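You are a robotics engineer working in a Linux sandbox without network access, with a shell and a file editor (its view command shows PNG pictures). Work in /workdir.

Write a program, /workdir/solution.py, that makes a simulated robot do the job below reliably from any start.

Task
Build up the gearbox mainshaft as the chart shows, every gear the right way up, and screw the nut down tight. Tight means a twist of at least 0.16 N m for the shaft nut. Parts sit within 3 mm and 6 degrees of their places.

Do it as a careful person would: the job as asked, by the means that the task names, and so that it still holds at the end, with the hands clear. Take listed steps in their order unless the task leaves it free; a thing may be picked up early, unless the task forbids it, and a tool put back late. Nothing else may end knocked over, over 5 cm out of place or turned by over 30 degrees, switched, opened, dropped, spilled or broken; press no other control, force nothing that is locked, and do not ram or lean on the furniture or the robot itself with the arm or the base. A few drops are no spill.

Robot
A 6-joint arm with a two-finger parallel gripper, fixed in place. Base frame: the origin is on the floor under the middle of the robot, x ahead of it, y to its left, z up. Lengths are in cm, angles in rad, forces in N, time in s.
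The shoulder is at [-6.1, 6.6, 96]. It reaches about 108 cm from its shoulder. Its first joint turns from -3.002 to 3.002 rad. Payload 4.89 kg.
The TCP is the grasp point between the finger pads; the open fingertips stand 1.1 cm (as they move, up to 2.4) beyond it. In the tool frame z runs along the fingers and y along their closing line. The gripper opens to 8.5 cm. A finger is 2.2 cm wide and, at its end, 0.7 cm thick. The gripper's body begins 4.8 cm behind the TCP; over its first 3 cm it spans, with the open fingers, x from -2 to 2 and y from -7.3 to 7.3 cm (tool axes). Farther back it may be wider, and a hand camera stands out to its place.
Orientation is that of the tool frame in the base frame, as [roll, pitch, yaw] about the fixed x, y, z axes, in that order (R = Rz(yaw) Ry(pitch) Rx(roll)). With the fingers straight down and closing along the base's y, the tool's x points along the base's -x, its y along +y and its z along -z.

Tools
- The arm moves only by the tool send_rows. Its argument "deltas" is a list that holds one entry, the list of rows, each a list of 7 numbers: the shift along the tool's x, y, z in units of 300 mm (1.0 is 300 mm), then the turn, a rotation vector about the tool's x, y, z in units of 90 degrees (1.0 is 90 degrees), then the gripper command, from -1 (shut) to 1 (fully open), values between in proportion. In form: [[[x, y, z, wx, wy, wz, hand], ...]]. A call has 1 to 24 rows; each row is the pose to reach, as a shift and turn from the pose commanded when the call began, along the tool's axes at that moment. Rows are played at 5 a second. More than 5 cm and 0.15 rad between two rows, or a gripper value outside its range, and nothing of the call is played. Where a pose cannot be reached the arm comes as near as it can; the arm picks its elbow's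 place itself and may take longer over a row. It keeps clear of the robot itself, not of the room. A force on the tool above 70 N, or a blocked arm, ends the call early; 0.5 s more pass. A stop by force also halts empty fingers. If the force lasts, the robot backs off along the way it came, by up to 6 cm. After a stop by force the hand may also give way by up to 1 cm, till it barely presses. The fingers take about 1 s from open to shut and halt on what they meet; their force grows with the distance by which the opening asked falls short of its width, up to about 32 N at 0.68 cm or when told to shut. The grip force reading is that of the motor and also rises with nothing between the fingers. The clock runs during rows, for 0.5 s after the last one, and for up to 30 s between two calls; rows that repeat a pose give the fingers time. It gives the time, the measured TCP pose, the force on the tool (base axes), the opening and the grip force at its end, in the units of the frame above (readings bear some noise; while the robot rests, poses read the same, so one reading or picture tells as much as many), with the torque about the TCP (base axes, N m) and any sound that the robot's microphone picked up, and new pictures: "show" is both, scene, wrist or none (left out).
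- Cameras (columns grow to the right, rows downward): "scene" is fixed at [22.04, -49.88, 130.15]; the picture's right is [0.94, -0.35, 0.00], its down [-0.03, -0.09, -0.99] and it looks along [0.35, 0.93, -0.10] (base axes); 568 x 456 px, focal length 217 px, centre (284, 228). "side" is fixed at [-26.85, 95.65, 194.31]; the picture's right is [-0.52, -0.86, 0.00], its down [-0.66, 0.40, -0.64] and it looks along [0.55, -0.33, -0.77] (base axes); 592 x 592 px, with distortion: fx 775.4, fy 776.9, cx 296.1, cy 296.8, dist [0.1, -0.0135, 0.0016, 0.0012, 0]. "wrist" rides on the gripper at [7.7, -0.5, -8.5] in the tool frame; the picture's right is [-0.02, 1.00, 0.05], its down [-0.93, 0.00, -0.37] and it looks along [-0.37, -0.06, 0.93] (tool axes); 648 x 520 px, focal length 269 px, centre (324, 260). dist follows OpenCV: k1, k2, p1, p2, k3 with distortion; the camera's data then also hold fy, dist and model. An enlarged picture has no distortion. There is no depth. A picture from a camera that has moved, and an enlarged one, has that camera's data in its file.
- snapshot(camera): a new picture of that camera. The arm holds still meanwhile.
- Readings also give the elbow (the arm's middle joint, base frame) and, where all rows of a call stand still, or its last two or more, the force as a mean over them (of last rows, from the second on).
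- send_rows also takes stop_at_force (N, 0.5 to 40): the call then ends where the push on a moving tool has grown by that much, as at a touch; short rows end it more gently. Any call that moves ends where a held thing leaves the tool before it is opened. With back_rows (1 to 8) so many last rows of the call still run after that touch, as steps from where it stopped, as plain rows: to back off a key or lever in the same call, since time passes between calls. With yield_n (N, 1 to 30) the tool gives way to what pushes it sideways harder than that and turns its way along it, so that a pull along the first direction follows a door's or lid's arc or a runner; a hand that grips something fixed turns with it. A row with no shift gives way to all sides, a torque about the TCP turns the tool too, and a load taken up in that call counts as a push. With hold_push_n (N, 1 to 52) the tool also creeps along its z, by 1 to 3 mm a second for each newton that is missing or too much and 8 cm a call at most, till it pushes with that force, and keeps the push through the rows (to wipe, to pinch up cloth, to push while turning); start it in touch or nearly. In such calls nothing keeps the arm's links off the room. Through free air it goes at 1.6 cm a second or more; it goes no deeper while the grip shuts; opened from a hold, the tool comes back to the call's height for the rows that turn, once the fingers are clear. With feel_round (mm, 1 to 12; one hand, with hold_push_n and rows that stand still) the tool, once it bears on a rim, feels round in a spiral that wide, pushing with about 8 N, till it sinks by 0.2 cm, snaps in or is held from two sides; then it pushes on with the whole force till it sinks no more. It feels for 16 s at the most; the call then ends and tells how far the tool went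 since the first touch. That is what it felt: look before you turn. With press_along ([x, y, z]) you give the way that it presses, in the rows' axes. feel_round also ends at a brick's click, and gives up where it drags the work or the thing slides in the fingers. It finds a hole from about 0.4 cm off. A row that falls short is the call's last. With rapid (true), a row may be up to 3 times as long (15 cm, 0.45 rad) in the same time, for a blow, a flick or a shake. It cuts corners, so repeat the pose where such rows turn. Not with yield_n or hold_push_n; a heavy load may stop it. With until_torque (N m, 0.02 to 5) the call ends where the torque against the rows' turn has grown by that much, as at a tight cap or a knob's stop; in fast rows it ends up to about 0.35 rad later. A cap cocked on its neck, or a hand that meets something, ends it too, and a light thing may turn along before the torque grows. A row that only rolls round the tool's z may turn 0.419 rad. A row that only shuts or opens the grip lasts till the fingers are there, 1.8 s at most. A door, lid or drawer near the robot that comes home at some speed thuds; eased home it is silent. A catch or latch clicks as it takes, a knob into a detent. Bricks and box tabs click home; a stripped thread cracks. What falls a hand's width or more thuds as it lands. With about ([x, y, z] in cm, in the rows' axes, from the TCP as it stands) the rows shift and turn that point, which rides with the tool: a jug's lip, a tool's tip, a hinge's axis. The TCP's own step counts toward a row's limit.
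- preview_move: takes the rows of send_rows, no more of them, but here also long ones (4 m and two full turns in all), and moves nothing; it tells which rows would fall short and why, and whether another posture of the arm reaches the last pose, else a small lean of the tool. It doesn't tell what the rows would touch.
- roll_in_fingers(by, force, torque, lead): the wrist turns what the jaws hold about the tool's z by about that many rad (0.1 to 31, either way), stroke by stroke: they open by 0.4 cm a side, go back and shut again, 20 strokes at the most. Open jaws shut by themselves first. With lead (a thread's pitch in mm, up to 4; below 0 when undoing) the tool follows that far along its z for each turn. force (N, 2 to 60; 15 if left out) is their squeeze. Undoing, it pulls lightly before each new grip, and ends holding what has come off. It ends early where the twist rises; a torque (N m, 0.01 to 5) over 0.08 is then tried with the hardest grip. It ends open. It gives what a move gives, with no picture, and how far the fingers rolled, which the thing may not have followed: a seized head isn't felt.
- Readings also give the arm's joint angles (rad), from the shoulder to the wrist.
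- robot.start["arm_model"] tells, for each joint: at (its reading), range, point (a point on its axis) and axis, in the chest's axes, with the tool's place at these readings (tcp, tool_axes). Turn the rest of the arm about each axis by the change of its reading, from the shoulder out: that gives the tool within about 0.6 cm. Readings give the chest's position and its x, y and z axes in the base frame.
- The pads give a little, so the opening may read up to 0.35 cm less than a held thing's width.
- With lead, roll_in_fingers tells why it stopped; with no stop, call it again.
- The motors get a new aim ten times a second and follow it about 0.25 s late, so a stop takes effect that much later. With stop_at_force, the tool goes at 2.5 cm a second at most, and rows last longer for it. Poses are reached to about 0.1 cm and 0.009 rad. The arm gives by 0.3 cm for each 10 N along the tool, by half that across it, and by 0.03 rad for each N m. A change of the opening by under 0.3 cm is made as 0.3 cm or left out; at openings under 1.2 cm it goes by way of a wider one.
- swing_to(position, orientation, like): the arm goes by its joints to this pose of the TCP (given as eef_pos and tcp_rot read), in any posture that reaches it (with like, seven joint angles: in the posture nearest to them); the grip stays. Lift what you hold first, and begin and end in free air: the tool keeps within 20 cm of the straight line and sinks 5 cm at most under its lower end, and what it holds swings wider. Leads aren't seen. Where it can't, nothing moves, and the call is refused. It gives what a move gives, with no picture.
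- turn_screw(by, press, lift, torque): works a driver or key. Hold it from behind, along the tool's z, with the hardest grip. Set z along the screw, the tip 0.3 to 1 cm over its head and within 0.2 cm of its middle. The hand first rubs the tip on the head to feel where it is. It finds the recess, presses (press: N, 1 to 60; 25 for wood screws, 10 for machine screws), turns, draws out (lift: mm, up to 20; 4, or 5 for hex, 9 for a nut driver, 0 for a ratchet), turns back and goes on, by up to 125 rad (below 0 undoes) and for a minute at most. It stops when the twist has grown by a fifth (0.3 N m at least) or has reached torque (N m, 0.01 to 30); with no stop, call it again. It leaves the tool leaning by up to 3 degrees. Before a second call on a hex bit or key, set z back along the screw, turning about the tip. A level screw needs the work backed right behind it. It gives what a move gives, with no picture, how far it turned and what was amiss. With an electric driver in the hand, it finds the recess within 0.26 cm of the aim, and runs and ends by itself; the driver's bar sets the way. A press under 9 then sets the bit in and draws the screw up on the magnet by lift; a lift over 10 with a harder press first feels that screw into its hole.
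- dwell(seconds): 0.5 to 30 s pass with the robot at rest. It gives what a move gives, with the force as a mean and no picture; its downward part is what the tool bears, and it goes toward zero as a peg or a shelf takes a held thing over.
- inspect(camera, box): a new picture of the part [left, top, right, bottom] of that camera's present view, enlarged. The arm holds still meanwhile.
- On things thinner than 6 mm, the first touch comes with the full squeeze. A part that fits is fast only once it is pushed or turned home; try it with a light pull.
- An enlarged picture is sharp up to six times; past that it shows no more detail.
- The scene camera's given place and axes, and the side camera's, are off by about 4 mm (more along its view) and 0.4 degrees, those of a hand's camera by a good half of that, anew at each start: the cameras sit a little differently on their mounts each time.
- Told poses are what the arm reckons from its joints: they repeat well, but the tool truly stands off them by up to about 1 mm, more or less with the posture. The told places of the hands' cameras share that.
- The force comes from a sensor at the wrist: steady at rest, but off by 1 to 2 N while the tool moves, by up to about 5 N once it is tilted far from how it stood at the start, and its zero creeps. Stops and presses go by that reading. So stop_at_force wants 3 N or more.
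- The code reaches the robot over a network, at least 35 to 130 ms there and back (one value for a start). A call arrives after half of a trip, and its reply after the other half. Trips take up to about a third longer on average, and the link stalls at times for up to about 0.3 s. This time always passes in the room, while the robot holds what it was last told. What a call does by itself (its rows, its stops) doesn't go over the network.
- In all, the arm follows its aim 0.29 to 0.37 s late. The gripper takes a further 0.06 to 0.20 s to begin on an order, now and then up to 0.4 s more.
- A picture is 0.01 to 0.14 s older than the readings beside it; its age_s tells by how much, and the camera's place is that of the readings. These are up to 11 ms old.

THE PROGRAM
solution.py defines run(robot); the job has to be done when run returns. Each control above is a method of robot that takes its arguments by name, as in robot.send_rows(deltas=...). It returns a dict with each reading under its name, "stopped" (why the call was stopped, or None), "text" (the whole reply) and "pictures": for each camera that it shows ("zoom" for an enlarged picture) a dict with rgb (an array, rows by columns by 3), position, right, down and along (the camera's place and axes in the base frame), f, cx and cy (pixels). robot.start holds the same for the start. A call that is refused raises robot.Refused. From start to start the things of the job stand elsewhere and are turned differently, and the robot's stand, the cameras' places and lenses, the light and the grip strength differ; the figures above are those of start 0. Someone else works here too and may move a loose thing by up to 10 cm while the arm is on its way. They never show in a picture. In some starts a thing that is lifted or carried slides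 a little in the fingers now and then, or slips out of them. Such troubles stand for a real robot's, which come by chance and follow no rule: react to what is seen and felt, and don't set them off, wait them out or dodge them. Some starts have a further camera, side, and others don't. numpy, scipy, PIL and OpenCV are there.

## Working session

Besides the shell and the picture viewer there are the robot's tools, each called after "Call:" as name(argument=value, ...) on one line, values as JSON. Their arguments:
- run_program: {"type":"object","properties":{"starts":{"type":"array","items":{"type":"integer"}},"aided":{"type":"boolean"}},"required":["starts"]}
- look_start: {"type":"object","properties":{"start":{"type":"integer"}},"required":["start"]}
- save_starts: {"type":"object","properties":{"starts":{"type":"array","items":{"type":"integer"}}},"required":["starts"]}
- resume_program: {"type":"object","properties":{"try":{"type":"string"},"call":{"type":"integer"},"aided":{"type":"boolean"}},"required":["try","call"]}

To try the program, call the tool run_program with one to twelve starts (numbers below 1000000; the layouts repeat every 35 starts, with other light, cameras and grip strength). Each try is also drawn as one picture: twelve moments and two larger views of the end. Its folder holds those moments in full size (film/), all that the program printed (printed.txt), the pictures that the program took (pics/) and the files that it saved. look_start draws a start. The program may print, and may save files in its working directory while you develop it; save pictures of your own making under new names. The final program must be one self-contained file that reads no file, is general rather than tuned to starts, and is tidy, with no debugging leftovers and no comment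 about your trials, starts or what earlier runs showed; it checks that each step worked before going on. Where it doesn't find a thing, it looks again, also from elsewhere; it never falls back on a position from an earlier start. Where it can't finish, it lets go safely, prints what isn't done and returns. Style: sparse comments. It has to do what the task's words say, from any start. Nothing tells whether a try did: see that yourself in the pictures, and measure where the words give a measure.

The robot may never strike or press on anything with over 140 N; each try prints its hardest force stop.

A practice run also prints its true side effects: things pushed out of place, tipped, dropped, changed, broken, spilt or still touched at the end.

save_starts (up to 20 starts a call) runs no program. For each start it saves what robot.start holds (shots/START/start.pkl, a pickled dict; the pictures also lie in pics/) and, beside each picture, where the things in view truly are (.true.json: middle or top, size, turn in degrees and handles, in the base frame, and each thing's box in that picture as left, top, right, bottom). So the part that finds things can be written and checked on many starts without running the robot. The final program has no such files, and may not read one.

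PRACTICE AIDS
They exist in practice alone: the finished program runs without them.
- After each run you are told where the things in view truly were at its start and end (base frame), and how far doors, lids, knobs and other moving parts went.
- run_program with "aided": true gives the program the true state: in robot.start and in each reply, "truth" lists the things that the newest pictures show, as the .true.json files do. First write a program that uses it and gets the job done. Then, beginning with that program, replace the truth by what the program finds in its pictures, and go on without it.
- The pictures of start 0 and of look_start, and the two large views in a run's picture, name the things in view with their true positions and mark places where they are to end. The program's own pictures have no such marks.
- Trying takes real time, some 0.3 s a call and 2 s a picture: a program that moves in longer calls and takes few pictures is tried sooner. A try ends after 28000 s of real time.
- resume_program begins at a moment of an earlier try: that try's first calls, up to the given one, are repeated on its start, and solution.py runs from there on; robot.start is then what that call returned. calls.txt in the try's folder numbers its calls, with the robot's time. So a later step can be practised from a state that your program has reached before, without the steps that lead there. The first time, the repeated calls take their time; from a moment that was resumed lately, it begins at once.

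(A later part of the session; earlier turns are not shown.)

```bash
cd /workdir && cat dev/job.py
```

```text
class Setback(Exception):
    """A step failed in a way that another attempt may mend."""


class Grasp:
    """How the hand holds a part: its lean from the part's axis, and the part's foot in the tool frame."""

    def __init__(self, kind, lean, low, shift=0., width=None):
        self.kind, self.lean, self.low = kind, lean, low
        self.width = width or kind.grip[0]
        self.gape = min(self.width + 1.2, 8.5)
        rise, slope = kind.grip[2] - low, max(np.tan(lean), 1e-3)
        ahead = (min(rise / slope, 2.2 * np.cos(lean)) - rise * slope) / 2 + shift
        self.held = [1.1, 0, tip(self.width)] + np.array([ahead, 0, -low]) @ tool(0, lean)

    def pose(self, foot, axes):
        R = axes @ tool(0, self.lean)
        return foot - R @ self.held, R


def way_out(axes):
    """As nearly upward as a part can leave the open jaws."""
    way = UP - axes[2, 1] * axes[:, 1]
    return way / np.linalg.norm(way)


class Job:
    def __init__(self, robot):
        self.robot = robot
        self.arm = Arm(robot)
        self.bench = Bench(robot, self.arm)
        self.grasp = None
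        self.shunned = []

    @property
    def facing(self):
        """The axes of a part on its way down the shaft."""
        return turned(radial(self.bench.shaft))

    def shaft_clearance(self, grasp, seat):
        body = self.arm.shape(grasp.width)
        p, R = grasp.pose(self.bench.shaft, self.facing)
        body = p + body[body[:, 2] < -4.7] @ R.T
        return min(self.bench.room.distance(body + z * UP, self.bench.keys()).min() for z in np.arange(seat - 0.2, SHAFT_TOP, 1.))

    def bench_clearance(self, grasp, foot, axes, thing=None):
        """Room for the hand on its way down to a part."""
        arm, skip = self.arm, ('bench', (thing, 0), (thing, 1))
        p, R = grasp.pose(foot, axes)
        if min((p + arm.shape(width) @ R.T)[:, 2].min() for width in (grasp.width, grasp.gape)) < self.bench.shaft[2] - 0.15:
            return -1.
        qs = [inverse(p + rise * way_out(axes), R) for rise in (0, 3, 7)]
        if any(q is None or q[2] < 0.25 for q in qs):
            return -1.
        body = arm.shape(grasp.gape)
        return min(arm.clearance(qs[0], grasp.width, skip), *(arm.clearance(q, grasp.gape, skip) for q in qs),
                   (p + body[body[:, 2] < -4.7] @ R.T)[:, 2].min() - self.bench.shaft[2])

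    def grasps(self, kind, seat):
        """Grasps and their worth: with a seat, those that lead toward it; without, any that lift the part."""
        _, low, middle = kind.grip
        if not seat:
            for lean, height, shift in itertools.product(np.radians([0, 15, 30, 46]), {max(low, 0.03), max(middle - 0.2, 0.03)}, (0, 0.6, -0.6)):
                if not shift or lean < 0.3 or (shift > 0 and middle - height > 0.4):
                    yield Grasp(kind, lean, height, shift), -2 * lean - abs(shift) - 0.5 * (height > max(low, 0.03))
        elif kind.inverted:
            yield from ((Grasp(kind, lean, low), lean) for lean in np.radians([40, 43, 46]))
        else:
            leans = np.radians([] if kind.shape.hexagon else [0, 15, 25, 30, 35, 38, 40, 42, 44, 46])
            for grasp in [Grasp(kind, lean, low) for lean in leans] + [Grasp(kind, 0., max(low, 0.03))]:
                roomy = self.shaft_clearance(grasp, seat)
                if roomy > 0.4:
                    yield grasp, 1.5 * min(roomy, 1.1) - 0.2 * grasp.lean - 2 * (grasp.low - low)

    def choose_grasp(self, thing, seat=None, margin=0.25):
        """The grasp with most room, and the part's axes as that grasp sees them."""
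        hexagon, options = thing.kind.shape.hexagon, []
        base = thing.R if thing.askew or hexagon else turned(radial(thing.p))
        for spin in range(0, 360, 60 if seat else 30) if hexagon else range(-175, 176, 7):
            axes = base @ turned(np.radians(spin))
            if abs(axes[2, 1]) < 0.45:
                options.append((axes, hexagon and spin % 60 > 0, abs(wrap(np.arctan2(-axes[0, 1], axes[1, 1]) - radial(thing.p)))))
        best, choice = -np.inf, None
        for (grasp, worth), (axes, by_corners, turn) in itertools.product(self.grasps(thing.kind, seat), options):
            if by_corners:
                grasp, worth = Grasp(grasp.kind, grasp.lean, grasp.low, 0.4, 1.15 * grasp.width), worth - 2
            R = grasp.pose(thing.p, axes)[1]
            worth -= 0.15 * turn + 3 * abs(axes[2, 1]) + sum(np.trace(R.T @ other) > 2.85 for other in self.shunned)
            free = self.bench_clearance(grasp, thing.p, axes, thing) if worth + 2.1 > best else -1.
            if free > margin and worth + min(free, 1.5) + min(free, 0.6) + 4 * min(free - 0.2, 0) > best:
                best, choice = worth + min(free, 1.5) + min(free, 0.6) + 4 * min(free - 0.2, 0), (grasp, axes)
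                _o = '  grasp lean %.0f low %.2f turn %.0f free %.2f world %.0f roll %.0f' % (np.degrees(grasp.lean), grasp.low, np.degrees(turn), free, np.degrees(np.arccos(-R[2, 2])), np.degrees(np.arcsin(R[2, 1])))  #DEV
        if choice: log(_o, 'direct' if seat else 'staging')  #DEV
        return choice

    def holding(self):
        return self.grasp is not None and abs(self.arm.width - self.grasp.width + 0.15) < 0.45

    def check_hold(self):
        if not self.holding():
            say('LOST')  #DEV
            raise Setback('it is not in the fingers')

    def foot(self):
        return self.arm.p + self.arm.R @ self.grasp.held

    def height(self):
        return (self.foot() - self.bench.shaft)[2]

    def carry(self, foot, axes):
        arrived = self.arm.travel(*self.grasp.pose(foot, axes))
        self.check_hold()
        if not arrived:
            say('NOT THERE')  #DEV
            raise Setback('the arm was stopped')

    def pick(self, thing, grasp, axes):
        arm, bench, kind = self.arm, self.bench, thing.kind
        threaded = bench.round_shaft(thing.p)
        up = UP if threaded else way_out(axes)
        arm.opening = grasp.gape
        self.shunned.append(grasp.pose(thing.p, axes)[1])
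        rise = max(7, SHAFT_TOP + 3 + (bench.shaft - thing.p)[2]) if threaded else 7
        if not arm.travel(*grasp.pose(thing.p + rise * up, axes), rest=4):
            raise Setback('the arm was stopped')
        if rise > 7 and not arm.line(*grasp.pose(thing.p + 7 * up, axes), stop_at_force=8):
            raise Setback('the hand met something')
        view = bench.zoom(thing.p, kind.radius + 1, kind.height)
        seen = Thing(kind, thing.p, thing.R).search(view, sheet(np.zeros(3), 0.8, 0.08).reshape(-1, 3), 0.05)
        seen.fit(view, [0.1, 0.1, 0.1, 0, 0, 0] if thing.askew else seen.play(0.1), (0.12, 0.08, 0.05, 0.04))
        log('  look', seen.p - thing.p, 'm %.2f' % seen.match, true(kind, seen.middle - kind.height / 2 * UP))  #DEV
        bench.forget(thing)
        if seen.match < 0.47 or np.linalg.norm(seen.p - thing.p) > 0.6:
            raise Setback('it is not where it lay')
        arm.line(*grasp.pose(seen.p + (max(kind.height - grasp.low, 3) + 0.6) * up, axes), step=2.)
        arm.line(*grasp.pose(seen.p - 0.03 * up, axes), step=0.4, stop_at_force=8)
        say('down %s' % ((arm.p + arm.R @ grasp.held - seen.p) @ axes))  #DEV
        if (arm.p + arm.R @ grasp.held - seen.p) @ up > 0.3:
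            arm.line(*grasp.pose(seen.p + 7 * up, axes))
            raise Setback('the hand met something')
        self.grasp = grasp
        arm.jaws(grasp.width - 1.)
        say('shut')  #DEV
        self.check_hold()
        rim = kind.radius * circle(12)
        arm.load = grasp.held + np.vstack([rim, rim + kind.height * UP]) @ tool(0, grasp.lean)
        if threaded:
            self.draw_up(SHAFT_TOP + 3)
        else:
            arm.line(arm.aim[0] + 6.5 * up, step=2.)
        say('lifted')  #DEV
        self.check_hold()
        self.shunned.clear()

    def let_go(self):
        arm = self.arm
        away = -arm.R[:, 2] if self.bench.round_shaft(self.foot()) else way_out(arm.R)
        arm.jaws(self.grasp.gape, rest=3)
        arm.load, self.grasp = np.zeros((0, 3)), None
        arm.line(arm.aim[0] + 7 * away, step=2., rest=2)

    def look_in_hand(self, axes, guided=False):
        """Corrects the grasp by how the part is seen to sit between the pads; one that the shaft guides can't shift aside."""
        self.check_hold()
        arm, grasp, kind, foot = self.arm, self.grasp, self.grasp.kind, self.foot()
        view = self.bench.zoom(foot - 0.5 * UP, kind.radius + 0.5, kind.height + 1)
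        seen = find_held(view, kind, foot, axes)
        tilt = np.arcsin(seen.R[:, 2] @ axes[:, 0])
        log('  in hand', (seen.p - foot) @ axes, 'tilt %.1f m %.2f' % (np.degrees(tilt), seen.match), true(kind, foot), 'SLID' * bool(np.linalg.norm(seen.p - foot) > .2 or abs(tilt) > .03)); keep('hand', view, kind.name, foot, axes)  #DEV
        if seen.match > 0.55:
            shift = (seen.p - foot) * (UP if guided else 1)
            grasp.held = grasp.held + shift @ arm.R
            grasp.low -= shift @ axes[:, 2]
            grasp.lean += tilt * (abs(tilt) > (0.05 if guided else 0.025))

    def sink(self, base, axes, goal, gentle=(), force=4.5):
        """Lowers the part's foot to a height over the base, slowly near the gentle heights; False at a touch."""
        arm = self.arm
        heights = [(arm.aim[0] + arm.aim[1] @ self.grasp.held - base)[2]]
        start = self.grasp.pose(base + heights[0] * UP, axes)
        if np.linalg.norm(start[0] - arm.aim[0]) > 0.01:
            arm.line(*start, step=0.3)
        while heights[-1] > goal:
            z = heights[-1]
            heights.append(max(goal, z - 2, *(min(z - 0.1, mark + 0.35) for mark in gentle if z > mark - 0.3)))
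        through = arm.send([self.grasp.pose(base + z * UP, axes) for z in heights[1:] + heights[-1:] * 2], stop_at_force=force)
        say('%s z %.2f off %s' % ('sank' if through else 'STOP', (self.foot() - base)[2], ((self.foot() - base) @ axes)[:2]))  #DEV
        self.check_hold()
        return through

    def draw_up(self, height):
        arm = self.arm
        for _ in range(3):
            arm.line(arm.aim[0] + max(height - self.height(), 0) * UP, stop_at_force=25)
            self.check_hold()
            if self.height() > height - 0.3:
                return
        raise Setback('it sticks on the shaft')

    def feel_middle(self, foot, play):
        """Touches the shaft with the near and the far side of the bore; returns the shift to midway between."""
        arm, way, ends, rest = self.arm, self.facing[:, 0], [], self.arm.force
        for sign in (1, -1):
            expected = 2 * play - ends[0] if ends else play
            for reach in expected + np.arange(0.1, 0.75, 0.1):
                arm.line(*self.grasp.pose(foot + sign * reach * way, self.facing), step=0.3, rest=2)
                self.check_hold()
                log('    probe %+.2f at %+.3f' % (sign * reach, (self.foot() - foot) @ way), (arm.force - rest) @ self.facing)  #DEV
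                if sign * (rest - arm.force) @ way > 1.5:
                    break
            ends.append((self.foot() - foot) @ way)
        log('  felt %.3f play %.3f of %.3f' % (np.mean(ends), np.ptp(ends) / 2, play))  #DEV
        return np.mean(ends) * way

    def check_room(self, seat):
        if self.shaft_clearance(self.grasp, seat) < 0.1 or (self.grasp.kind.shape.hexagon and abs(self.grasp.lean) > 0.2):
            raise Setback('it has shifted too far in the fingers')

    def centre(self, seat):
        """Brings the part just above the step that fills its bore; returns the line to aim along from there."""
        axis = self.bench.shaft
        entry, play = self.grasp.kind.entry(seat)
        for _ in range(4):
            self.look_in_hand(self.facing)
            self.check_room(seat)
            if not play:
                return axis
            if self.height() < entry + 1.5:
                axis = axis + self.feel_middle(axis + (entry + 0.9) * UP, play)
                if self.sink(axis, self.facing, entry + 0.35, (entry + 0.6,)):
                    axis = axis - 0.7 * (self.foot() - axis) * [1, 1, 0]
                return axis
            if not self.sink(axis, self.facing, entry + 0.9):
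                self.draw_up(self.height() + 0.6)
        raise Setback('it catches on the shaft')

    def slide_home(self, axis, seat):
        """Lowers the part to its seat. Where it catches, the hand yields to the side push and stirs it."""
        arm, grasp, kind, axes, rest = self.arm, self.grasp, self.grasp.kind, self.facing, self.arm.force
        entry, catches = kind.entry(seat)[0], []

        def landing():
            return seat + max(-grasp.low, 0.2 * (kind.bore > 2))

        while len(catches) < 3 or catches[-3] - catches[-1] > 0.25:
            entering = kind.height > 1.3 and self.height() > entry - 0.9
            force = 10 if kind.height > 1.3 and not entering else 4.5
            through = self.sink(axis, axes, entry - 1.2 if entering else seat - 0.5, (entry, entry - 0.35, landing(), seat - 0.2), force)
            if through and entering and self.height() < entry - 0.9:
                continue
            if self.height() > landing() + 0.22:
                self.look_in_hand(axes, guided=True)
            catches.append(self.height())
            if catches[-1] < landing() + 0.22:
                return True
            self.check_room(seat)
            pressed = (catches[-1] - 0.2) * UP
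            arm.line(*grasp.pose(axis + pressed, axes), step=0.2, rest=2)
            say('  pressed z %.2f off %s dF %s' % (self.height(), ((self.foot() - axis) @ axes)[:2], (arm.force - rest) @ axes))  #DEV
            axis = axis + np.clip((arm.force - rest) / STIFFNESS, -0.12, 0.12) * [1, 1, 0]
            if self.height() > catches[-1] - 0.1:
                arm.send([grasp.pose(axis + pressed + 0.12 * side, axes) for side in (*circle(10), *circle(10)[:2], 0 * UP)])
                say('  stirred z %.2f' % self.height())  #DEV
            arm.line(*grasp.pose(axis + (self.height() + 0.05) * UP, axes), step=0.2)
        return False

    def thread(self, seat):
        """Carries the held part over the shaft's tip and takes it down to its seat."""
        self.carry(self.bench.shaft + (SHAFT_TOP + 2.5) * UP, self.facing)
        self.arm.line(self.arm.aim[0] - 1.2 * UP, rest=2)
        for _ in range(3):
            if self.slide_home(self.centre(seat), seat):
                return
            log('  AGAIN')  #DEV
            self.draw_up(self.grasp.kind.entry(seat)[0] + 1.1)
        raise Setback('it sticks on the shaft')

    def lay_down(self, seat):
        """Sets the held part down where it can be grasped afresh; a gear that is upside down is stood on its teeth."""
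        bench, grasp, kind = self.bench, self.grasp, self.grasp.kind
        if bench.round_shaft(self.foot()):
            self.draw_up(SHAFT_TOP + 3)
        on_edge = kind.inverted and grasp.lean > 0.6

        def laid(place, turn):
            axes = turned(radial(place) + turn, on_edge * np.pi / 2)
            foot = place + on_edge * (kind.radius * UP - kind.height / 2 * axes[:, 2])
            free = self.bench_clearance(grasp, foot + max(-grasp.low - (foot - bench.shaft)[2], 0) * UP, axes)
            return min(free, 1.5) - 0.05 * abs(abs(turn) - on_edge * np.pi / 2), foot, axes

        for place in bench.free_places(kind):
            free, foot, axes = max((laid(place, turn) for turn in np.radians(np.arange(-140, 141, 7))), key=lambda option: option[0])
            thing = Thing(KINDS[kind.name], foot + kind.height * axes[:, 2], axes @ turned(0, np.pi), True) if on_edge else Thing(kind, foot, axes)
            if free > 0.1 and (not seat or self.choose_grasp(thing, seat)):
                log('  lay down at', place, on_edge)  #DEV
                self.carry(foot + 6.5 * UP, axes)
                self.arm.line(rest=2)
                self.look_in_hand(axes)
                self.sink(foot, axes, -0.6, (0, -0.3))
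                self.let_go()
                return place
        raise Trouble('there is no free place to lay it down')

    def tighten(self):
        """Grasps the nut afresh, squarely over the shaft, and runs it down till it resists."""
        arm, shaft, kind = self.arm, self.bench.shaft, self.grasp.kind
        height, self.grasp = self.height(), Grasp(kind, 0., kind.grip[1])
        arm.jaws(self.grasp.gape)
        for _ in range(5):
            azimuth = np.arctan2(-arm.R[0, 1], arm.R[1, 1])
            arm.line(*self.grasp.pose(shaft + max(height, NUT_HOME) * UP, turned(azimuth)), step=0.3, rest=2)
            reply = arm.read(self.robot.roll_in_fingers(by=22, lead=NUT_PITCH, torque=NUT_TORQUE))
            arm.aim, height = (arm.p, arm.R), self.height()
            say('rolled z %.2f' % height)  #DEV
            if 'twist rose to the torque' in reply['text']:
                return True
        return False

    def seated(self, kind, height):
        """Whether the part is seen level at its height on the shaft."""
        place = self.bench.shaft + height * UP
        view = self.bench.zoom(place - 0.5 * UP, kind.radius + 1, kind.height + 2)
        things = [Thing(kind, place + rise * UP, turned(angle)).fit(view, [0.1, 0.1, 0.2, 0, 0, kind.shape.hexagon], (0.2, 0.12, 0.08, 0.05, 0.04))
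                  for rise in (0, 0.3, 0.6, 0.9) for angle in np.radians([0, 15, 30, 45] if kind.shape.hexagon else [0])]
        seen = max(things, key=lambda thing: thing.match)
        log('  SEATED', seen.p - place, 'm %.2f' % seen.match, true(kind, place)); keep('seat', view, kind.name, place, 0)  #DEV
        return seen.match > 0.52 and np.linalg.norm(seen.p - place) < 0.24

    def fit_part(self, name, seat, count):
        """Fits one part, of which count lie about; mends what goes wrong on the way."""
        bench, kind, near = self.bench, KINDS[name], self.bench.shaft
        self.shunned.clear()
        for _ in range(12):
            log('=====', name, seat)  #DEV
            try:
                if self.holding():
                    near = self.lay_down(seat if self.grasp.kind.name == name else None)
                bench.seek([name] * count, near, seat)
                things = sorted((thing for thing in bench.things if thing.kind.name == name), key=lambda thing: np.linalg.norm(thing.p - near))
                things = [thing for thing in things if thing.askew] or things
                if not things:
                    raise Trouble('it was not found')
                if np.linalg.norm(things[0].p - bench.shaft - seat * UP) < 0.27 and things[0].R[2, 2] > 0.997 and not kind.shape.hexagon:
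                    return bench.forget(things[0])
                thing, plan, direct = self.choose_part(things, seat)
                near = thing.p
                self.pick(thing, *plan)
                if direct and not thing.kind.inverted:
                    self.thread(seat)
                    tight = not kind.shape.hexagon or self.tighten()
                    self.let_go()
                    if self.seated(kind, NUT_HOME if kind.shape.hexagon else seat) and tight:
                        return
                    if kind.shape.hexagon:
                        raise Trouble('it did not go down tight')
                    near = bench.shaft
            except (Setback, Blocked) as setback:
                print(f'{name}: {setback}; trying again')
                log('SETBACK', setback)  #DEV
                if self.grasp and not self.holding():
                    near = self.foot()
                    self.let_go()
                    log('   lost at', near, 'now', true(kind, near, self.robot))  #DEV
        raise Trouble('it could not be fitted')

    def choose_part(self, things, seat):
        """What to take and how: for the shaft if there is room, else to move it, else a neighbour that is in the way."""
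        neighbours = [other for other in self.bench.things if other not in things
                      and 0 < np.hypot(*(other.p - things[0].p)[:2]) - other.kind.radius - things[0].kind.radius + 0.3 < 2.5]
        for group, goal, margin in ((things, seat, 0.25), (things, None, -0.1), (neighbours, None, 0.1), (things, None, -0.9)):
            for thing in group:
                plan = self.choose_grasp(thing, goal, margin)
                if plan:
                    return thing, plan, goal is not None
        raise Trouble('there is no room to grasp it')

    def withdraw(self):
        """Frees the hand and takes it clear."""
        arm = self.arm
        try:
            if self.holding():
                self.lay_down(None)
        except (Setback, Blocked, Trouble):
            if self.holding():
                arm.line(arm.aim[0] - self.height() * UP, stop_at_force=6)
        if self.grasp:
            self.let_go()
        arm.line(arm.aim[0] - 6 * arm.R[:, 2] + 4 * UP, stop_at_force=15)


def run(robot):
    job, steps = Job(robot), list(CHART)
    try:
        job.bench.find_shaft()
        job.bench.survey()
        while steps:
            name, seat = steps[0]
            job.fit_part(name, seat, sum(name == other for other, _ in steps))
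            job.bench.occupy(Thing(KINDS[name], job.bench.shaft + seat * UP))
            steps.pop(0)
        print('The mainshaft is built up and its nut is tight.')
    except (Trouble, Blocked, robot.Refused) as trouble:
        print(f'Stopped at the {steps[0][0]}: {trouble}. Not done: {", ".join(name for name, _ in steps)}.')
        log(_tb.format_exc())  #DEV
    job.withdraw()
```

```bash
cd /workdir && cat dev/motion.py dev/survey.py
```

```text
import itertools
from collections import Counter

import numpy as np
import cv2
from scipy.optimize import least_squares
from scipy.sparse.csgraph import dijkstra
from scipy.spatial import Delaunay
from scipy.spatial.transform import Rotation as Rot

UP = np.array([0., 0., 1.])
SHOULDER = np.array([6., 0., 96.])
STIFFNESS = 67.
Q_LOW = np.array([-2.9, -1.6, 0.12, -1.1, 0.3, -2.9])
Q_HIGH = np.array([2.9, 1.9, 2.7, 4.7, 2.84, 2.9])


def heading(a):
    return np.array([np.cos(a), np.sin(a), 0.])


def wrap(a):
    return (a + np.pi) % (2 * np.pi) - np.pi


def tool(azimuth, lean=0.):
    """Tool axes with level jaws, the fingers leaning toward the azimuth and the camera behind them."""
    z = np.sin(lean) * heading(azimuth) - np.cos(lean) * UP
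    y = heading(azimuth + np.pi / 2)
    return np.column_stack([np.cross(y, z), y, z])


def tip(width):
    """How far the fingertips stand beyond the TCP."""
    return np.sqrt(5.715 ** 2 - (width / 2 - 0.53) ** 2) - 3.27


def radial(p):
    """Azimuth of the arm's plane when its wrist is over p."""
    d = np.asarray(p)[:2] - SHOULDER[:2]
    return np.arctan2(d[1], d[0]) - np.arcsin(min(1., 13.4 / np.hypot(*d)))


def inverse(p, R):
    """Elbow-up joint angles for a tool pose, or None."""
    z = R[:, 2]
    wrist = p - 24.2 * z
    q1 = radial(wrist)
    u, v = heading(q1), heading(q1 + np.pi / 2)
    n = np.cross(z, v)
    n /= np.linalg.norm(n) + 1e-9
    k = wrist - 10 * n - SHOULDER
    a, b = k @ u, k[2]
    c = (a * a + b * b - 42.5 ** 2 - 39.2 ** 2) / (2 * 42.5 * 39.2)
    if abs(c) > 1:
        return None
    q3 = np.arccos(c)
    q2 = np.arctan2(a, b) - np.arctan2(39.2 * np.sin(q3), 42.5 + 39.2 * c)
    q4 = wrap(q2 + q3 + np.pi / 2 - np.arctan2(n @ u, n[2]) - 1.8) + 1.8
    q6 = np.arctan2(np.cross(R[:, 0], n) @ z, -n @ R[:, 0])
    q = np.array([q1, q2, q3, q4, np.arccos(np.clip(z @ v, -1, 1)), q6])
    return q if np.all((q > Q_LOW) & (q < Q_HIGH)) else None


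def forward(q):
    """TCP, tool axes and the links as capsules (end, end, radius)."""
    u, v = heading(q[0]), heading(q[0] + np.pi / 2)
    elbow = SHOULDER + 42.5 * (np.sin(q[1]) * u + np.cos(q[1]) * UP)
    k = elbow + 39.2 * (np.sin(q[1] + q[2]) * u + np.cos(q[1] + q[2]) * UP)
    a = q[1] + q[2] - q[3]
    n = np.cos(a) * u - np.sin(a) * UP
    knee = k + 13.4 * v
    wrist = knee + 10 * n
    z = np.cos(q[4]) * v + np.sin(q[4]) * np.cross(v, n)
    x = -np.cos(q[5]) * n - np.sin(q[5]) * np.cross(z, n)
    links = [(SHOULDER + 13.8 * v, elbow + 13.8 * v, 6.5), (elbow - 2 * v, elbow + 16 * v, 6.5),
             (elbow + 0.7 * v, k + 0.7 * v, 4.5), (k - 2.5 * v, knee, 4.6),
             (knee - 3 * n, wrist, 4.6), (wrist - 3 * z, wrist + 11 * z, 4.3)]
    return wrist + 24.2 * z, np.column_stack([x, np.cross(z, x), z]), links


def grid(*spans, pitch=0.9):
    axes = [np.linspace(a, b, int(np.ceil(abs(b - a) / pitch)) + 1) for a, b in spans]
    return np.array(list(itertools.product(*axes)))


def hand_points(width, eye, eye_axes):
    """Points on the gripper and its camera, in the tool frame."""
    h, t = width / 2, tip(width)
    back = [(h + 0.75, t, 1.1), (h + 1.3, t - 1.2, 0.7), (h + 1.4, t - 3.5, 1.1), (h + 3.05, t - 4.3, 1.4),
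            (h + 3.1, t - 5.4, 1.4), (6.5 + 0.2 * h, -8., 1.4), (4., -9.5, 1.4)]
    knuckle = [(h + 1.4, t - 4.2, 1.95), (1.5, -7., 1.95)]
    finger = [grid((-1.1, 1.1), (h, h + 0.7), (t - 3.75, t), pitch=0.75)]
    for line in (back, knuckle):
        for a, b in zip(line, line[1:]):
            finger += [[(s * x, y, z) for y, z, x in np.linspace(a, b, 4)] for s in (-1, 1)]
    finger = np.vstack(finger)
    ring = np.arange(16) * np.pi / 8
    body = [np.c_[3.8 * np.cos(ring), 3.8 * np.sin(ring), np.full(16, z)] for z in (-9.6, -11.5, -13.5)]
    cube = eye + grid((-1.3, 1.3), (-1.3, 1.3), (-2.6, 0.), pitch=1.3) @ eye_axes.T
    return np.vstack([finger, finger * [1, -1, 1], *body, cube, np.linspace(eye - [0, 0, 0.8], [3.8, 0, -11.], 5),
                      grid((-1.4, 1.4), (-2., 2.), (-4.8, -4.8)), grid((-5.4, -5.4), (-1.8, 1.8), (-11.7, -7.9))])


class Room:
    """The bench top, upright blocks with round ends standing on it, and the chart."""

    def __init__(self, top):
        self.top = top
        self.blocks = {}
        self.chart = None

    def put(self, key, a, b, radius, top):
        self.blocks[key] = np.r_[a[:2], b[:2], radius, top]

    def distance(self, points, skip=()):
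        d = np.full(len(points), 99.) if 'bench' in skip else points[:, 2] - self.top
        rows = [b for key, b in self.blocks.items() if key not in skip and b[5] > points[:, 2].min() - 8]
        if rows:
            B = np.array(rows)
            span = B[:, 2:4] - B[:, :2]
            rel = points[:, None, :2] - B[:, :2]
            along = np.clip((rel * span).sum(-1) / ((span ** 2).sum(-1) + 1e-9), 0, 1)
            side = np.linalg.norm(rel - along[..., None] * span, axis=-1) - B[:, 4]
            above = points[:, 2:] - B[:, 5]
            gap = np.hypot(np.maximum(side, 0), np.maximum(above, 0)) + np.minimum(np.maximum(side, above), 0)
            d = np.minimum(d, gap.min(1))
        if self.chart is not None:
            d = np.minimum(d, (points @ self.chart[:, :3].T - self.chart[:, 3]).max(1))
        return d

    def put_chart(self, foot, away, half_width):
        across = np.cross(UP, away)
        front = 0.49 * UP - 0.87 * away
        self.chart = np.array([np.r_[n, n @ foot + reach] for n, reach in
                               ((front, 0), (across, half_width), (-across, half_width), (UP, 27.5), (away, 25))])


class Blocked(Exception):
    pass


class Arm:
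    def __init__(self, robot):
        self.robot = robot
        self.read(robot.start)
        self.aim = self.p, self.R
        self.opening = min(self.width, 8.5)
        self.load = np.zeros((0, 3))
        camera = robot.start['pictures']['wrist']
        self.eye = self.R.T @ (camera['position'] - self.p)
        self.eye_axes = self.R.T @ np.column_stack([camera['right'], camera['down'], camera['along']])
        self.shapes = {}
        self.room = None

    def read(self, reply):
        self.reply = reply
        self.p = np.array(reply['eef_pos'], float)
        self.R = Rot.from_euler('xyz', reply['tcp_rot']).as_matrix()
        self.q = np.delete(reply['joint angles'], 2)
        self.force = np.array(reply.get('mean force', reply['contact_force']), float)
        self.width = reply['gripper_width']
        return reply

    def shape(self, width):
        key = round(float(width), 1)
        if key not in self.shapes:
            self.shapes[key] = hand_points(key, self.eye, self.eye_axes)
        return self.shapes[key]

    def clearance(self, q, width, skip=(), load=None):
        """Least distance from the room: of the hand and its load, and of the links less a margin."""
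        p, R, links = forward(q)
        points = self.shape(width) if load is None else np.vstack([self.shape(width), load])
        spots = np.vstack([np.linspace(a, b, 12) for a, b, _ in links])
        radii = np.repeat([r for _, _, r in links], 12) + 1.
        return min(self.room.distance(p + points @ R.T, skip).min(), (self.room.distance(spots) - radii).min())

    def send(self, poses, **options):
        """Plays tool poses; returns False if the call was stopped or fell short. Moves that feel for a touch are straight."""
        for k in range(0, len(poses), 24):
            p0, R0 = self.aim
            rows = [[*(R0.T @ (p - p0) / 30), *(Rot.from_matrix(R0.T @ R).as_rotvec() / (np.pi / 2)),
                     float(np.clip(self.opening / 4.25 - 1, -1, 1))] for p, R in poses[k:k + 24]]
            reply = self.read(self.robot.send_rows(deltas=[np.array(rows).tolist()], **options))
            p, R = self.aim = poses[k:k + 24][-1]
            if reply['stopped'] or 'out of reach' in reply['text']:
                way = (p - p0) / (np.linalg.norm(p - p0) + 1e-9)
                self.aim = (p0 + way * (way @ (self.p - p0)), R) if "on the row's line" in reply['text'] else (self.p, self.R)
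                return False
        return True

    def line(self, p=None, R=None, step=4., rest=0, **options):
        p0, R0 = self.aim
        p, R = p0 if p is None else np.asarray(p, float), R0 if R is None else R
        turn = Rot.from_matrix(R0.T @ R).as_rotvec()
        n = int(max(np.linalg.norm(p - p0) / step, np.linalg.norm(turn) / 0.13)) + 1
        poses = [(p0 + (p - p0) * s, R0 @ Rot.from_rotvec(turn * s).as_matrix()) for s in np.arange(1, n + 1) / n]
        return self.send(poses + poses[-1:] * rest, **options)

    def jaws(self, width, rest=2):
        self.opening = width
        return self.line(rest=rest)

    def way_is_free(self, a, b, margin):
        n = int(np.abs((b - a) * [90, 80, 55, 35, 30, 10]).sum() / 2.) + 1
        steps = sorted(range(1, n + 1), key=lambda k: -(k & -k))
        return all(self.clearance(a + (b - a) * k / n, self.width, load=self.load) > margin for k in steps)

    def plan(self, goal):
        """Joint waypoints to the goal: straight if that is free, else by raised and drawn-in poses."""
        start = self.q
        margin = min(2., *(self.clearance(q, self.width, load=self.load) - 0.3 for q in (start, goal)))
        nodes = [start, goal]
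        for q in (start, goal, (start + goal) / 2):
            p, R, _ = forward(q)
            for rise, back in itertools.product((0, 6, 14, 24, 34), (0, 10, 22, 36)):
                via = inverse(p + rise * UP - back * heading(q[0]), R)
                if (rise or back) and via is not None and self.clearance(via, self.width, load=self.load) > margin + 0.3:
                    nodes.append(via)
        N = np.array(nodes)
        cost = np.linalg.norm((N[:, None] - N) * [90, 80, 55, 35, 30, 10], axis=-1) + 6
        np.fill_diagonal(cost, 0)
        free = set()
        while True:
            length, before = dijkstra(cost, indices=0, return_predecessors=True)
            if not np.isfinite(length[1]):
                raise Blocked('no free way for the arm')
            route = [1]
            while route[0]:
                route.insert(0, before[route[0]])
            for i, j in zip(route, route[1:]):
                if (i, j) not in free and not self.way_is_free(N[i], N[j], margin):
                    cost[i, j] = cost[j, i] = np.inf
                    break
                free.add((i, j))
            else:
                return N[route]

    def travel(self, p, R, rest=1, **options):
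        goal = inverse(p, R)
        if goal is None:
            raise Blocked('pose out of reach')
        if np.linalg.norm(self.p - self.aim[0]) > 0.15:
            self.aim = self.p, self.R
        route, poses = self.plan(goal), []
        for a, b in zip(route, route[1:]):
            fine = [forward(a + (b - a) * s)[:2] for s in np.linspace(0, 1, 9)]
            n = int(8 * max(max(np.linalg.norm(f[0] - g[0]) / 4.3, Rot.from_matrix(f[1].T @ g[1]).magnitude() / 0.13)
                            for f, g in zip(fine, fine[1:]))) + 1
            poses += [forward(a + (b - a) * min(k, n) / n)[:2] for k in range(1, n + 2)]
        return self.send(poses[:-1] + [(p, R)] * rest, **options)


class Trouble(Exception):
    pass


class Bench:
    """What the hand's camera has found: the shaft, the fixed things round it and the loose parts."""

    def __init__(self, robot, arm):
        self.robot, self.arm = robot, arm
        self.lens = View(robot.start['pictures']['wrist'])
        self.mount = np.zeros(6)
        self.shaft = self.way = self.room = None
        self.things, self.places = [], []

    def pixels(self, points, p, R):
        d = ((points - p) @ R - self.arm.eye) @ self.arm.eye_axes
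        return self.lens.centre + self.lens.f * d[:, :2] / np.maximum(d[:, 2:], 1e-3)

    def snapshot(self):
        return View(self.robot.snapshot(camera='wrist')['pictures']['wrist'], self.mount)

    def zoom(self, centre, radius, height=0.):
        rim = centre + radius * circle(12)
        size = self.lens.size
        pixels = np.clip(self.pixels(np.vstack([rim, rim + height * UP]), self.arm.p, self.arm.R), 0, size)
        half = size / 2 * np.clip((np.ptp(pixels, axis=0) / size).max(), 1 / 6, 1)
        middle = np.clip((pixels.min(0) + pixels.max(0)) / 2, half, size - half)
        box = [int(round(edge)) for edge in np.r_[middle - half, middle + half]]
        return View(self.robot.inspect(camera='wrist', box=box)['pictures']['zoom'], self.mount, self.shaft)

    def sees(self, p, R, centre, radius, flattest=0.75):
        """Whether a disc of the bench is well in view: past the fingers and, if it is small, past the shaft."""
        eye, rim = p + R @ self.arm.eye, centre + radius * circle(12)
        rays, slant = (rim - eye) @ R, np.hypot(*(eye - centre)[:2]) / (eye - centre)[2]
        return (self.lens.shows(self.pixels(rim, p, R)).all() and np.all(-rays[:, 0] < 0.68 * rays[:, 2])
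                and 0.15 * (radius < 8) <= slant < flattest and (radius > 8 or self.room.distance(np.linspace(centre, eye, 20)[5:]).min() > 2.5))

    def look(self, centre, radius, side=0.):
        """An enlarged picture of a disc of the bench; side turns the viewpoint round it."""
        arm = self.arm
        if side or not self.sees(arm.p, arm.R, centre, radius):
            poses = []
            for turn, slant, lean, distance in itertools.product(np.arange(-2, 2.1, 0.4), (0.2, 0.35, 0.5, 0.62, 0.75, 0.9), (-0.1, 0.1), (26, 40, 45)):
                azimuth = radial(centre) + turn
                R = tool(azimuth, slant + lean)
                p = centre - distance * tool(azimuth, slant)[:, 2] - R @ arm.eye
                poses.append((abs(turn - side) + abs(slant - 0.3) + 10 * max(slant - 0.62, 0) + abs(distance - 41) / 30 + lean, p, R))
            for _, p, R in sorted(poses, key=lambda pose: pose[0]):
                q = inverse(p, R)
                if q is not None and q[2] > 0.3 and self.sees(p, R, centre, radius, 1.3) and arm.clearance(q, 8.5) > 2.5:
                    arm.opening = 8.5
                    arm.travel(p, R, rest=2)
                    break
            else:
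                return None
        return self.zoom(centre, radius, 2.5)

    def hover(self, eye, azimuth):
        for lean in np.arange(0.05, 0.8, 0.08):
            R = tool(azimuth, lean)
            q = inverse(eye - R @ self.arm.eye, R)
            if q is not None and q[2] > 0.3:
                self.arm.travel(eye - R @ self.arm.eye, R, rest=2)
                break
        return self.snapshot()

    def find_shaft(self):
        arm, level = self.arm, SHOULDER[2] - 21
        arm.opening, arm.room = 8.5, Room(level + 3)
        views = [View(self.robot.start['pictures'][name]) for name in ('wrist', 'scene')]
        facing = np.arctan2(*(arm.p - SHOULDER)[1::-1])
        for turn in (0., 0.7, -0.7, 1.4, -1.4):
            if turn:
                views.append(self.hover(SHOULDER + 38 * heading(facing + turn) + 32 * UP, facing + turn))
            spot = spot_plate(views, level)
            if spot is None:
                continue
            arm.room.put('shaft', spot, spot, 14, level + SHAFT_TOP + 1)
            azimuth = radial(spot) + turn / 2
            views += [self.hover(spot - 15 * heading(azimuth + side) + 43 * UP, azimuth) for side in (-0.9, 0.9)]
            plate = measure_plate(views[-2:], spot)
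            if plate and self.measure_shaft(*plate):
                return
        raise Trouble('the shaft was not found')

    def measure_shaft(self, plate, way):
        """Views from all round fix both the shaft and how the camera sits on the hand."""
        arm, shaft, wide, close = self.arm, plate - PLATE[2] * UP, [], []
        arm.room.put('shaft', shaft, shaft, 2.5, shaft[2] + SHAFT_TOP + 0.8)
        for turn, lean, *offset in ((0, 0, 0, 0, 5.5), (-1, 0, 3, 6, 4.5), (-2.1, 0, 0, 0, 5), (1, 0, 3, -6, 4.5), (2.1, 0, 0, 0, 5),
                                    (0.8, 0.77, 2, 0, 5), (0, 0.77, 2, 0, 5), (-0.8, 0.77, 2, 0, 5)):
            R = tool(radial(shaft) + turn, lean)
            p = shaft + SHAFT_TOP * UP - R @ offset
            if inverse(p, R) is not None:
                if not arm.travel(p, R, rest=4):
                    arm.line(arm.p + 8 * UP)
                    return False
                wide.append(self.snapshot())
                close.append(self.zoom(shaft + 20 * UP, 2, 9))
        match, shaft, mount = fit_shaft(wide, close, shaft)
        if match < 0.44:
            return False
        self.shaft, self.way, self.mount = shaft, way, mount
        self.room = room = arm.room = Room(shaft[2] + 3.5)
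        for radius, top in ((0.8, SHAFT_TOP), (1.2, 22), (1.4, 14.5), (2.2, 4.4), (3.6, 2.5), (5.2, 2.3)):
            room.put(('shaft', top), shaft, shaft, radius, shaft[2] + top)
        across = np.cross(UP, way)
        for k in range(-2, 3):
            middle = shaft + 2.35 * k * way
            room.put(('plate', k), middle - 6.3 * across, middle + 6.3 * across, 1.4, shaft[2] + PLATE[2])
        for corner in itertools.product((-4.7, 4.7), (-6.2, 6.2)):
            bolt = shaft + corner[0] * way + corner[1] * across
            room.put(corner, bolt, bolt, 0.9, shaft[2] + 2)
        room.put_chart(*find_chart(wide, shaft, way), 22)
        return True

    def occupy(self, thing):
        kind, profile, sway = thing.kind, thing.kind.shape.profile, np.hypot(*thing.R[:2, 2])
        for k, ring in enumerate((profile[profile[:, 0] > kind.radius - 0.3], profile[profile[:, 1] > kind.height - 0.5])):
            a, b = (thing.p + z * thing.R[:, 2] for z in (ring[:, 1].min(), ring[:, 1].max()))
            self.room.put((thing, k), a, b, ring[:, 0].max(), max(a[2], b[2]) + sway * ring[:, 0].max())

    def keys(self):
        return [(thing, k) for thing in self.things for k in (0, 1)]

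    def note(self, thing):
        for other in list(self.things):
            if np.hypot(*(other.p - thing.p)[:2]) < max(other.kind.radius, thing.kind.radius) and not (thing.askew or other.askew):
                self.forget(other)
        self.things.append(thing)
        self.occupy(thing)

    def forget(self, thing):
        self.things.remove(thing)
        del self.room.blocks[thing, 0], self.room.blocks[thing, 1]

    def round_shaft(self, p):
        return np.hypot(*(p - self.shaft)[:2]) < 2

    def examine(self, spot, side=0.):
        """Looks closely at a spot and notes the parts that lie there."""
        centre = np.r_[spot[:2], self.shaft[2]]
        view = self.look(centre, 5.2, side)
        things = [identify(view, spot, centre[2]) for spot in round_spots(view, centre, 5)[:3]] if view else []
        for thing in sorted(things, key=lambda thing: thing.evidence):
            if thing.match > (0.62 if thing.kind.shape.hexagon else 0.52):
                self.note(thing)

    def scan(self, centres, side=0.):
        """Looks over squares of the bench for parts that aren't noted yet."""
        views = []
        for centre in centres:
            view = self.look(centre, 16, side)
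            if view is None:
                continue
            views.append(view)
            for spot in round_spots(view, centre, 21)[:30]:
                if self.room.distance(np.array([[*spot[:2], self.shaft[2]]]), skip=('bench',))[0] > 0.5:
                    thing = identify(view, spot, self.shaft[2])
                    if thing.match > 0.42:
                        self.examine(thing.p)
        return views

    def squares(self, depths, offsets):
        return [self.shaft + depth * self.way + offset * np.cross(UP, self.way) for offset in offsets for depth in depths]

    def missing(self, names):
        return Counter(names) - Counter(thing.kind.name for thing in self.things)

    def survey(self):
        views = self.scan(self.squares((-9, 10), (-39, -13, 13, 39)))
        self.seek([name for name, _ in CHART], self.shaft)
        self.places = [thing.p for thing in self.things]
        for k, (a, b) in enumerate(find_rails(views, self.shaft, self.way, self.things)):
            self.room.put(('rail', k), a, b, 0.8, self.shaft[2] + RAIL_TOP)
            self.room.put(('rail foot', k), a, b, 1.6, self.shaft[2] + 0.4)

    def unexplained(self, thing, seat):
        """Whether a sighting is neither a noted part nor one that is fitted below the seat."""
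        if self.round_shaft(thing.middle):
            return thing.p[2] > self.shaft[2] + seat - 0.4
        return all(np.hypot(*(other.middle - thing.middle)[:2]) > (1.5 if other.kind.name == thing.kind.name else 0.3) for other in self.things)

    def size_up(self, name, spot, seat, half=2):
        """Looks from two sides for the named part, in any pose, near a spot; notes it if it is there."""
        views = [self.look(spot, half + 3.5, side) for side in (0.7, -0.7)]
        things = [thing for thing in locate(views, name, spot, half) if self.unexplained(thing, seat)] if all(views) else []
        if things: log('size_up', spot, _t(things[0])); [keep('close', v, name, spot, list(_TRUTH[0]), []) for v in views]  #DEV
        if not things or things[0].match < 0.48 or things[0].evidence < 0.4:
            return False
        thing = things[0]
        if thing.R[2, 2] < (0.3 if thing.kind.inverted else 0) and (thing.kind.inverted or not thing.kind.teeth):
            thing = Thing(KINDS[name], thing.p + thing.kind.height * thing.R[:, 2], thing.R @ turned(0, np.pi), True)
        if thing.R[2, 2] > 0.997 and abs(thing.p[2] - self.shaft[2]) < 0.15:
            thing = Thing(thing.kind, np.r_[thing.p[:2], self.shaft[2]], turned(np.arctan2(thing.R[1, 0], thing.R[0, 0])))
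        self.note(thing)
        return True

    def rummage(self, view, centre, name, seat, tried):
        """Follows up the likeliest signs of a part that doesn't lie flat."""
        leads, things = 0, tumbled(view, name, [centre, *(centre + 10.5 * circle(8))], 5.5)
        for thing in sorted(things, key=lambda thing: -thing.evidence - 0.8 * thing.R[2, 2]):
            spot = np.r_[thing.middle[:2], self.shaft[2]]
            if leads < 3 and thing.evidence > 0 and self.unexplained(thing, seat) and all(np.linalg.norm(spot - other) > 1.5 for other in tried):
                leads += 1
                tried.append(spot)
                if self.size_up(name, spot, seat):
                    return

    def search_shaft(self, name, seat):
        """A part that came loose over the shaft may have slid to its seat or may hang on a step."""
        heights = [seat] + [step for step in (seat + 3.4, 14.2, 21.5, 27) if step > seat + 2]
        any(self.size_up(name, self.shaft + height * UP, seat, 3) for height in heights if height < SHAFT_TOP)

    def seek(self, names, near, seat=SHAFT_TOP):
        """Searches outward from a place, and again from other sides, till the named parts are all noted."""
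        centres = sorted(self.squares((-14, 0, 14), (-46, -23, 0, 23, 46)), key=lambda centre: np.linalg.norm(centre - near))
        tried = []
        for k, (side, centre) in enumerate(itertools.product((0.7, -0.7), [np.r_[near[:2], self.shaft[2]]] + centres)):
            for name in self.missing(names) if k == (0 if self.round_shaft(near) and near[2] < self.shaft[2] + SHAFT_TOP else 1) else ():
                self.search_shaft(name, seat)
            if not self.missing(names):
                break
            known = list(self.things)
            for view in self.scan([centre], side):
                for thing in [thing for thing in self.things if thing not in known]:
                    self.forget(thing)
                    if not self.size_up(thing.kind.name, np.r_[thing.p[:2], centre[2]], seat) and thing.match > 0.65:
                        self.note(thing)
                for name in self.missing(names):
                    self.rummage(view, centre, name, seat, tried)

    def free_places(self, kind):
        """Places to lay a part down, with most room first: on a rail for a thin one, else amid where the parts lay."""
        places = np.array(self.places)
        if kind.height < 0.5:
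            return [place for place in places if place[2] > self.shaft[2] + 0.6 and
                    all(np.hypot(*(thing.p - place)[:2]) > thing.kind.radius + kind.radius + 0.5 for thing in self.things)]
        spots = sheet(self.shaft, 50, 2.).reshape(-1, 3)
        spots = spots[(Delaunay(places[:, :2]).find_simplex(spots[:, :2]) >= 0) & (np.abs(np.hypot(*(spots - SHOULDER)[:, :2].T) - 68) < 14)]

        def room(spot):
            approach = spot - np.arange(0, 17, 2)[:, None] * heading(radial(spot))
            return min((self.room.distance(approach, ('bench',)) - np.r_[max(kind.radius, 3) + 2, np.full(8, 4)]).min(),
                       np.linalg.norm(approach - self.shaft, axis=1).min() - 13)

        return sorted(spots[self.room.distance(spots, ('bench',)) > kind.radius + 1], key=room, reverse=True)[:25]
```

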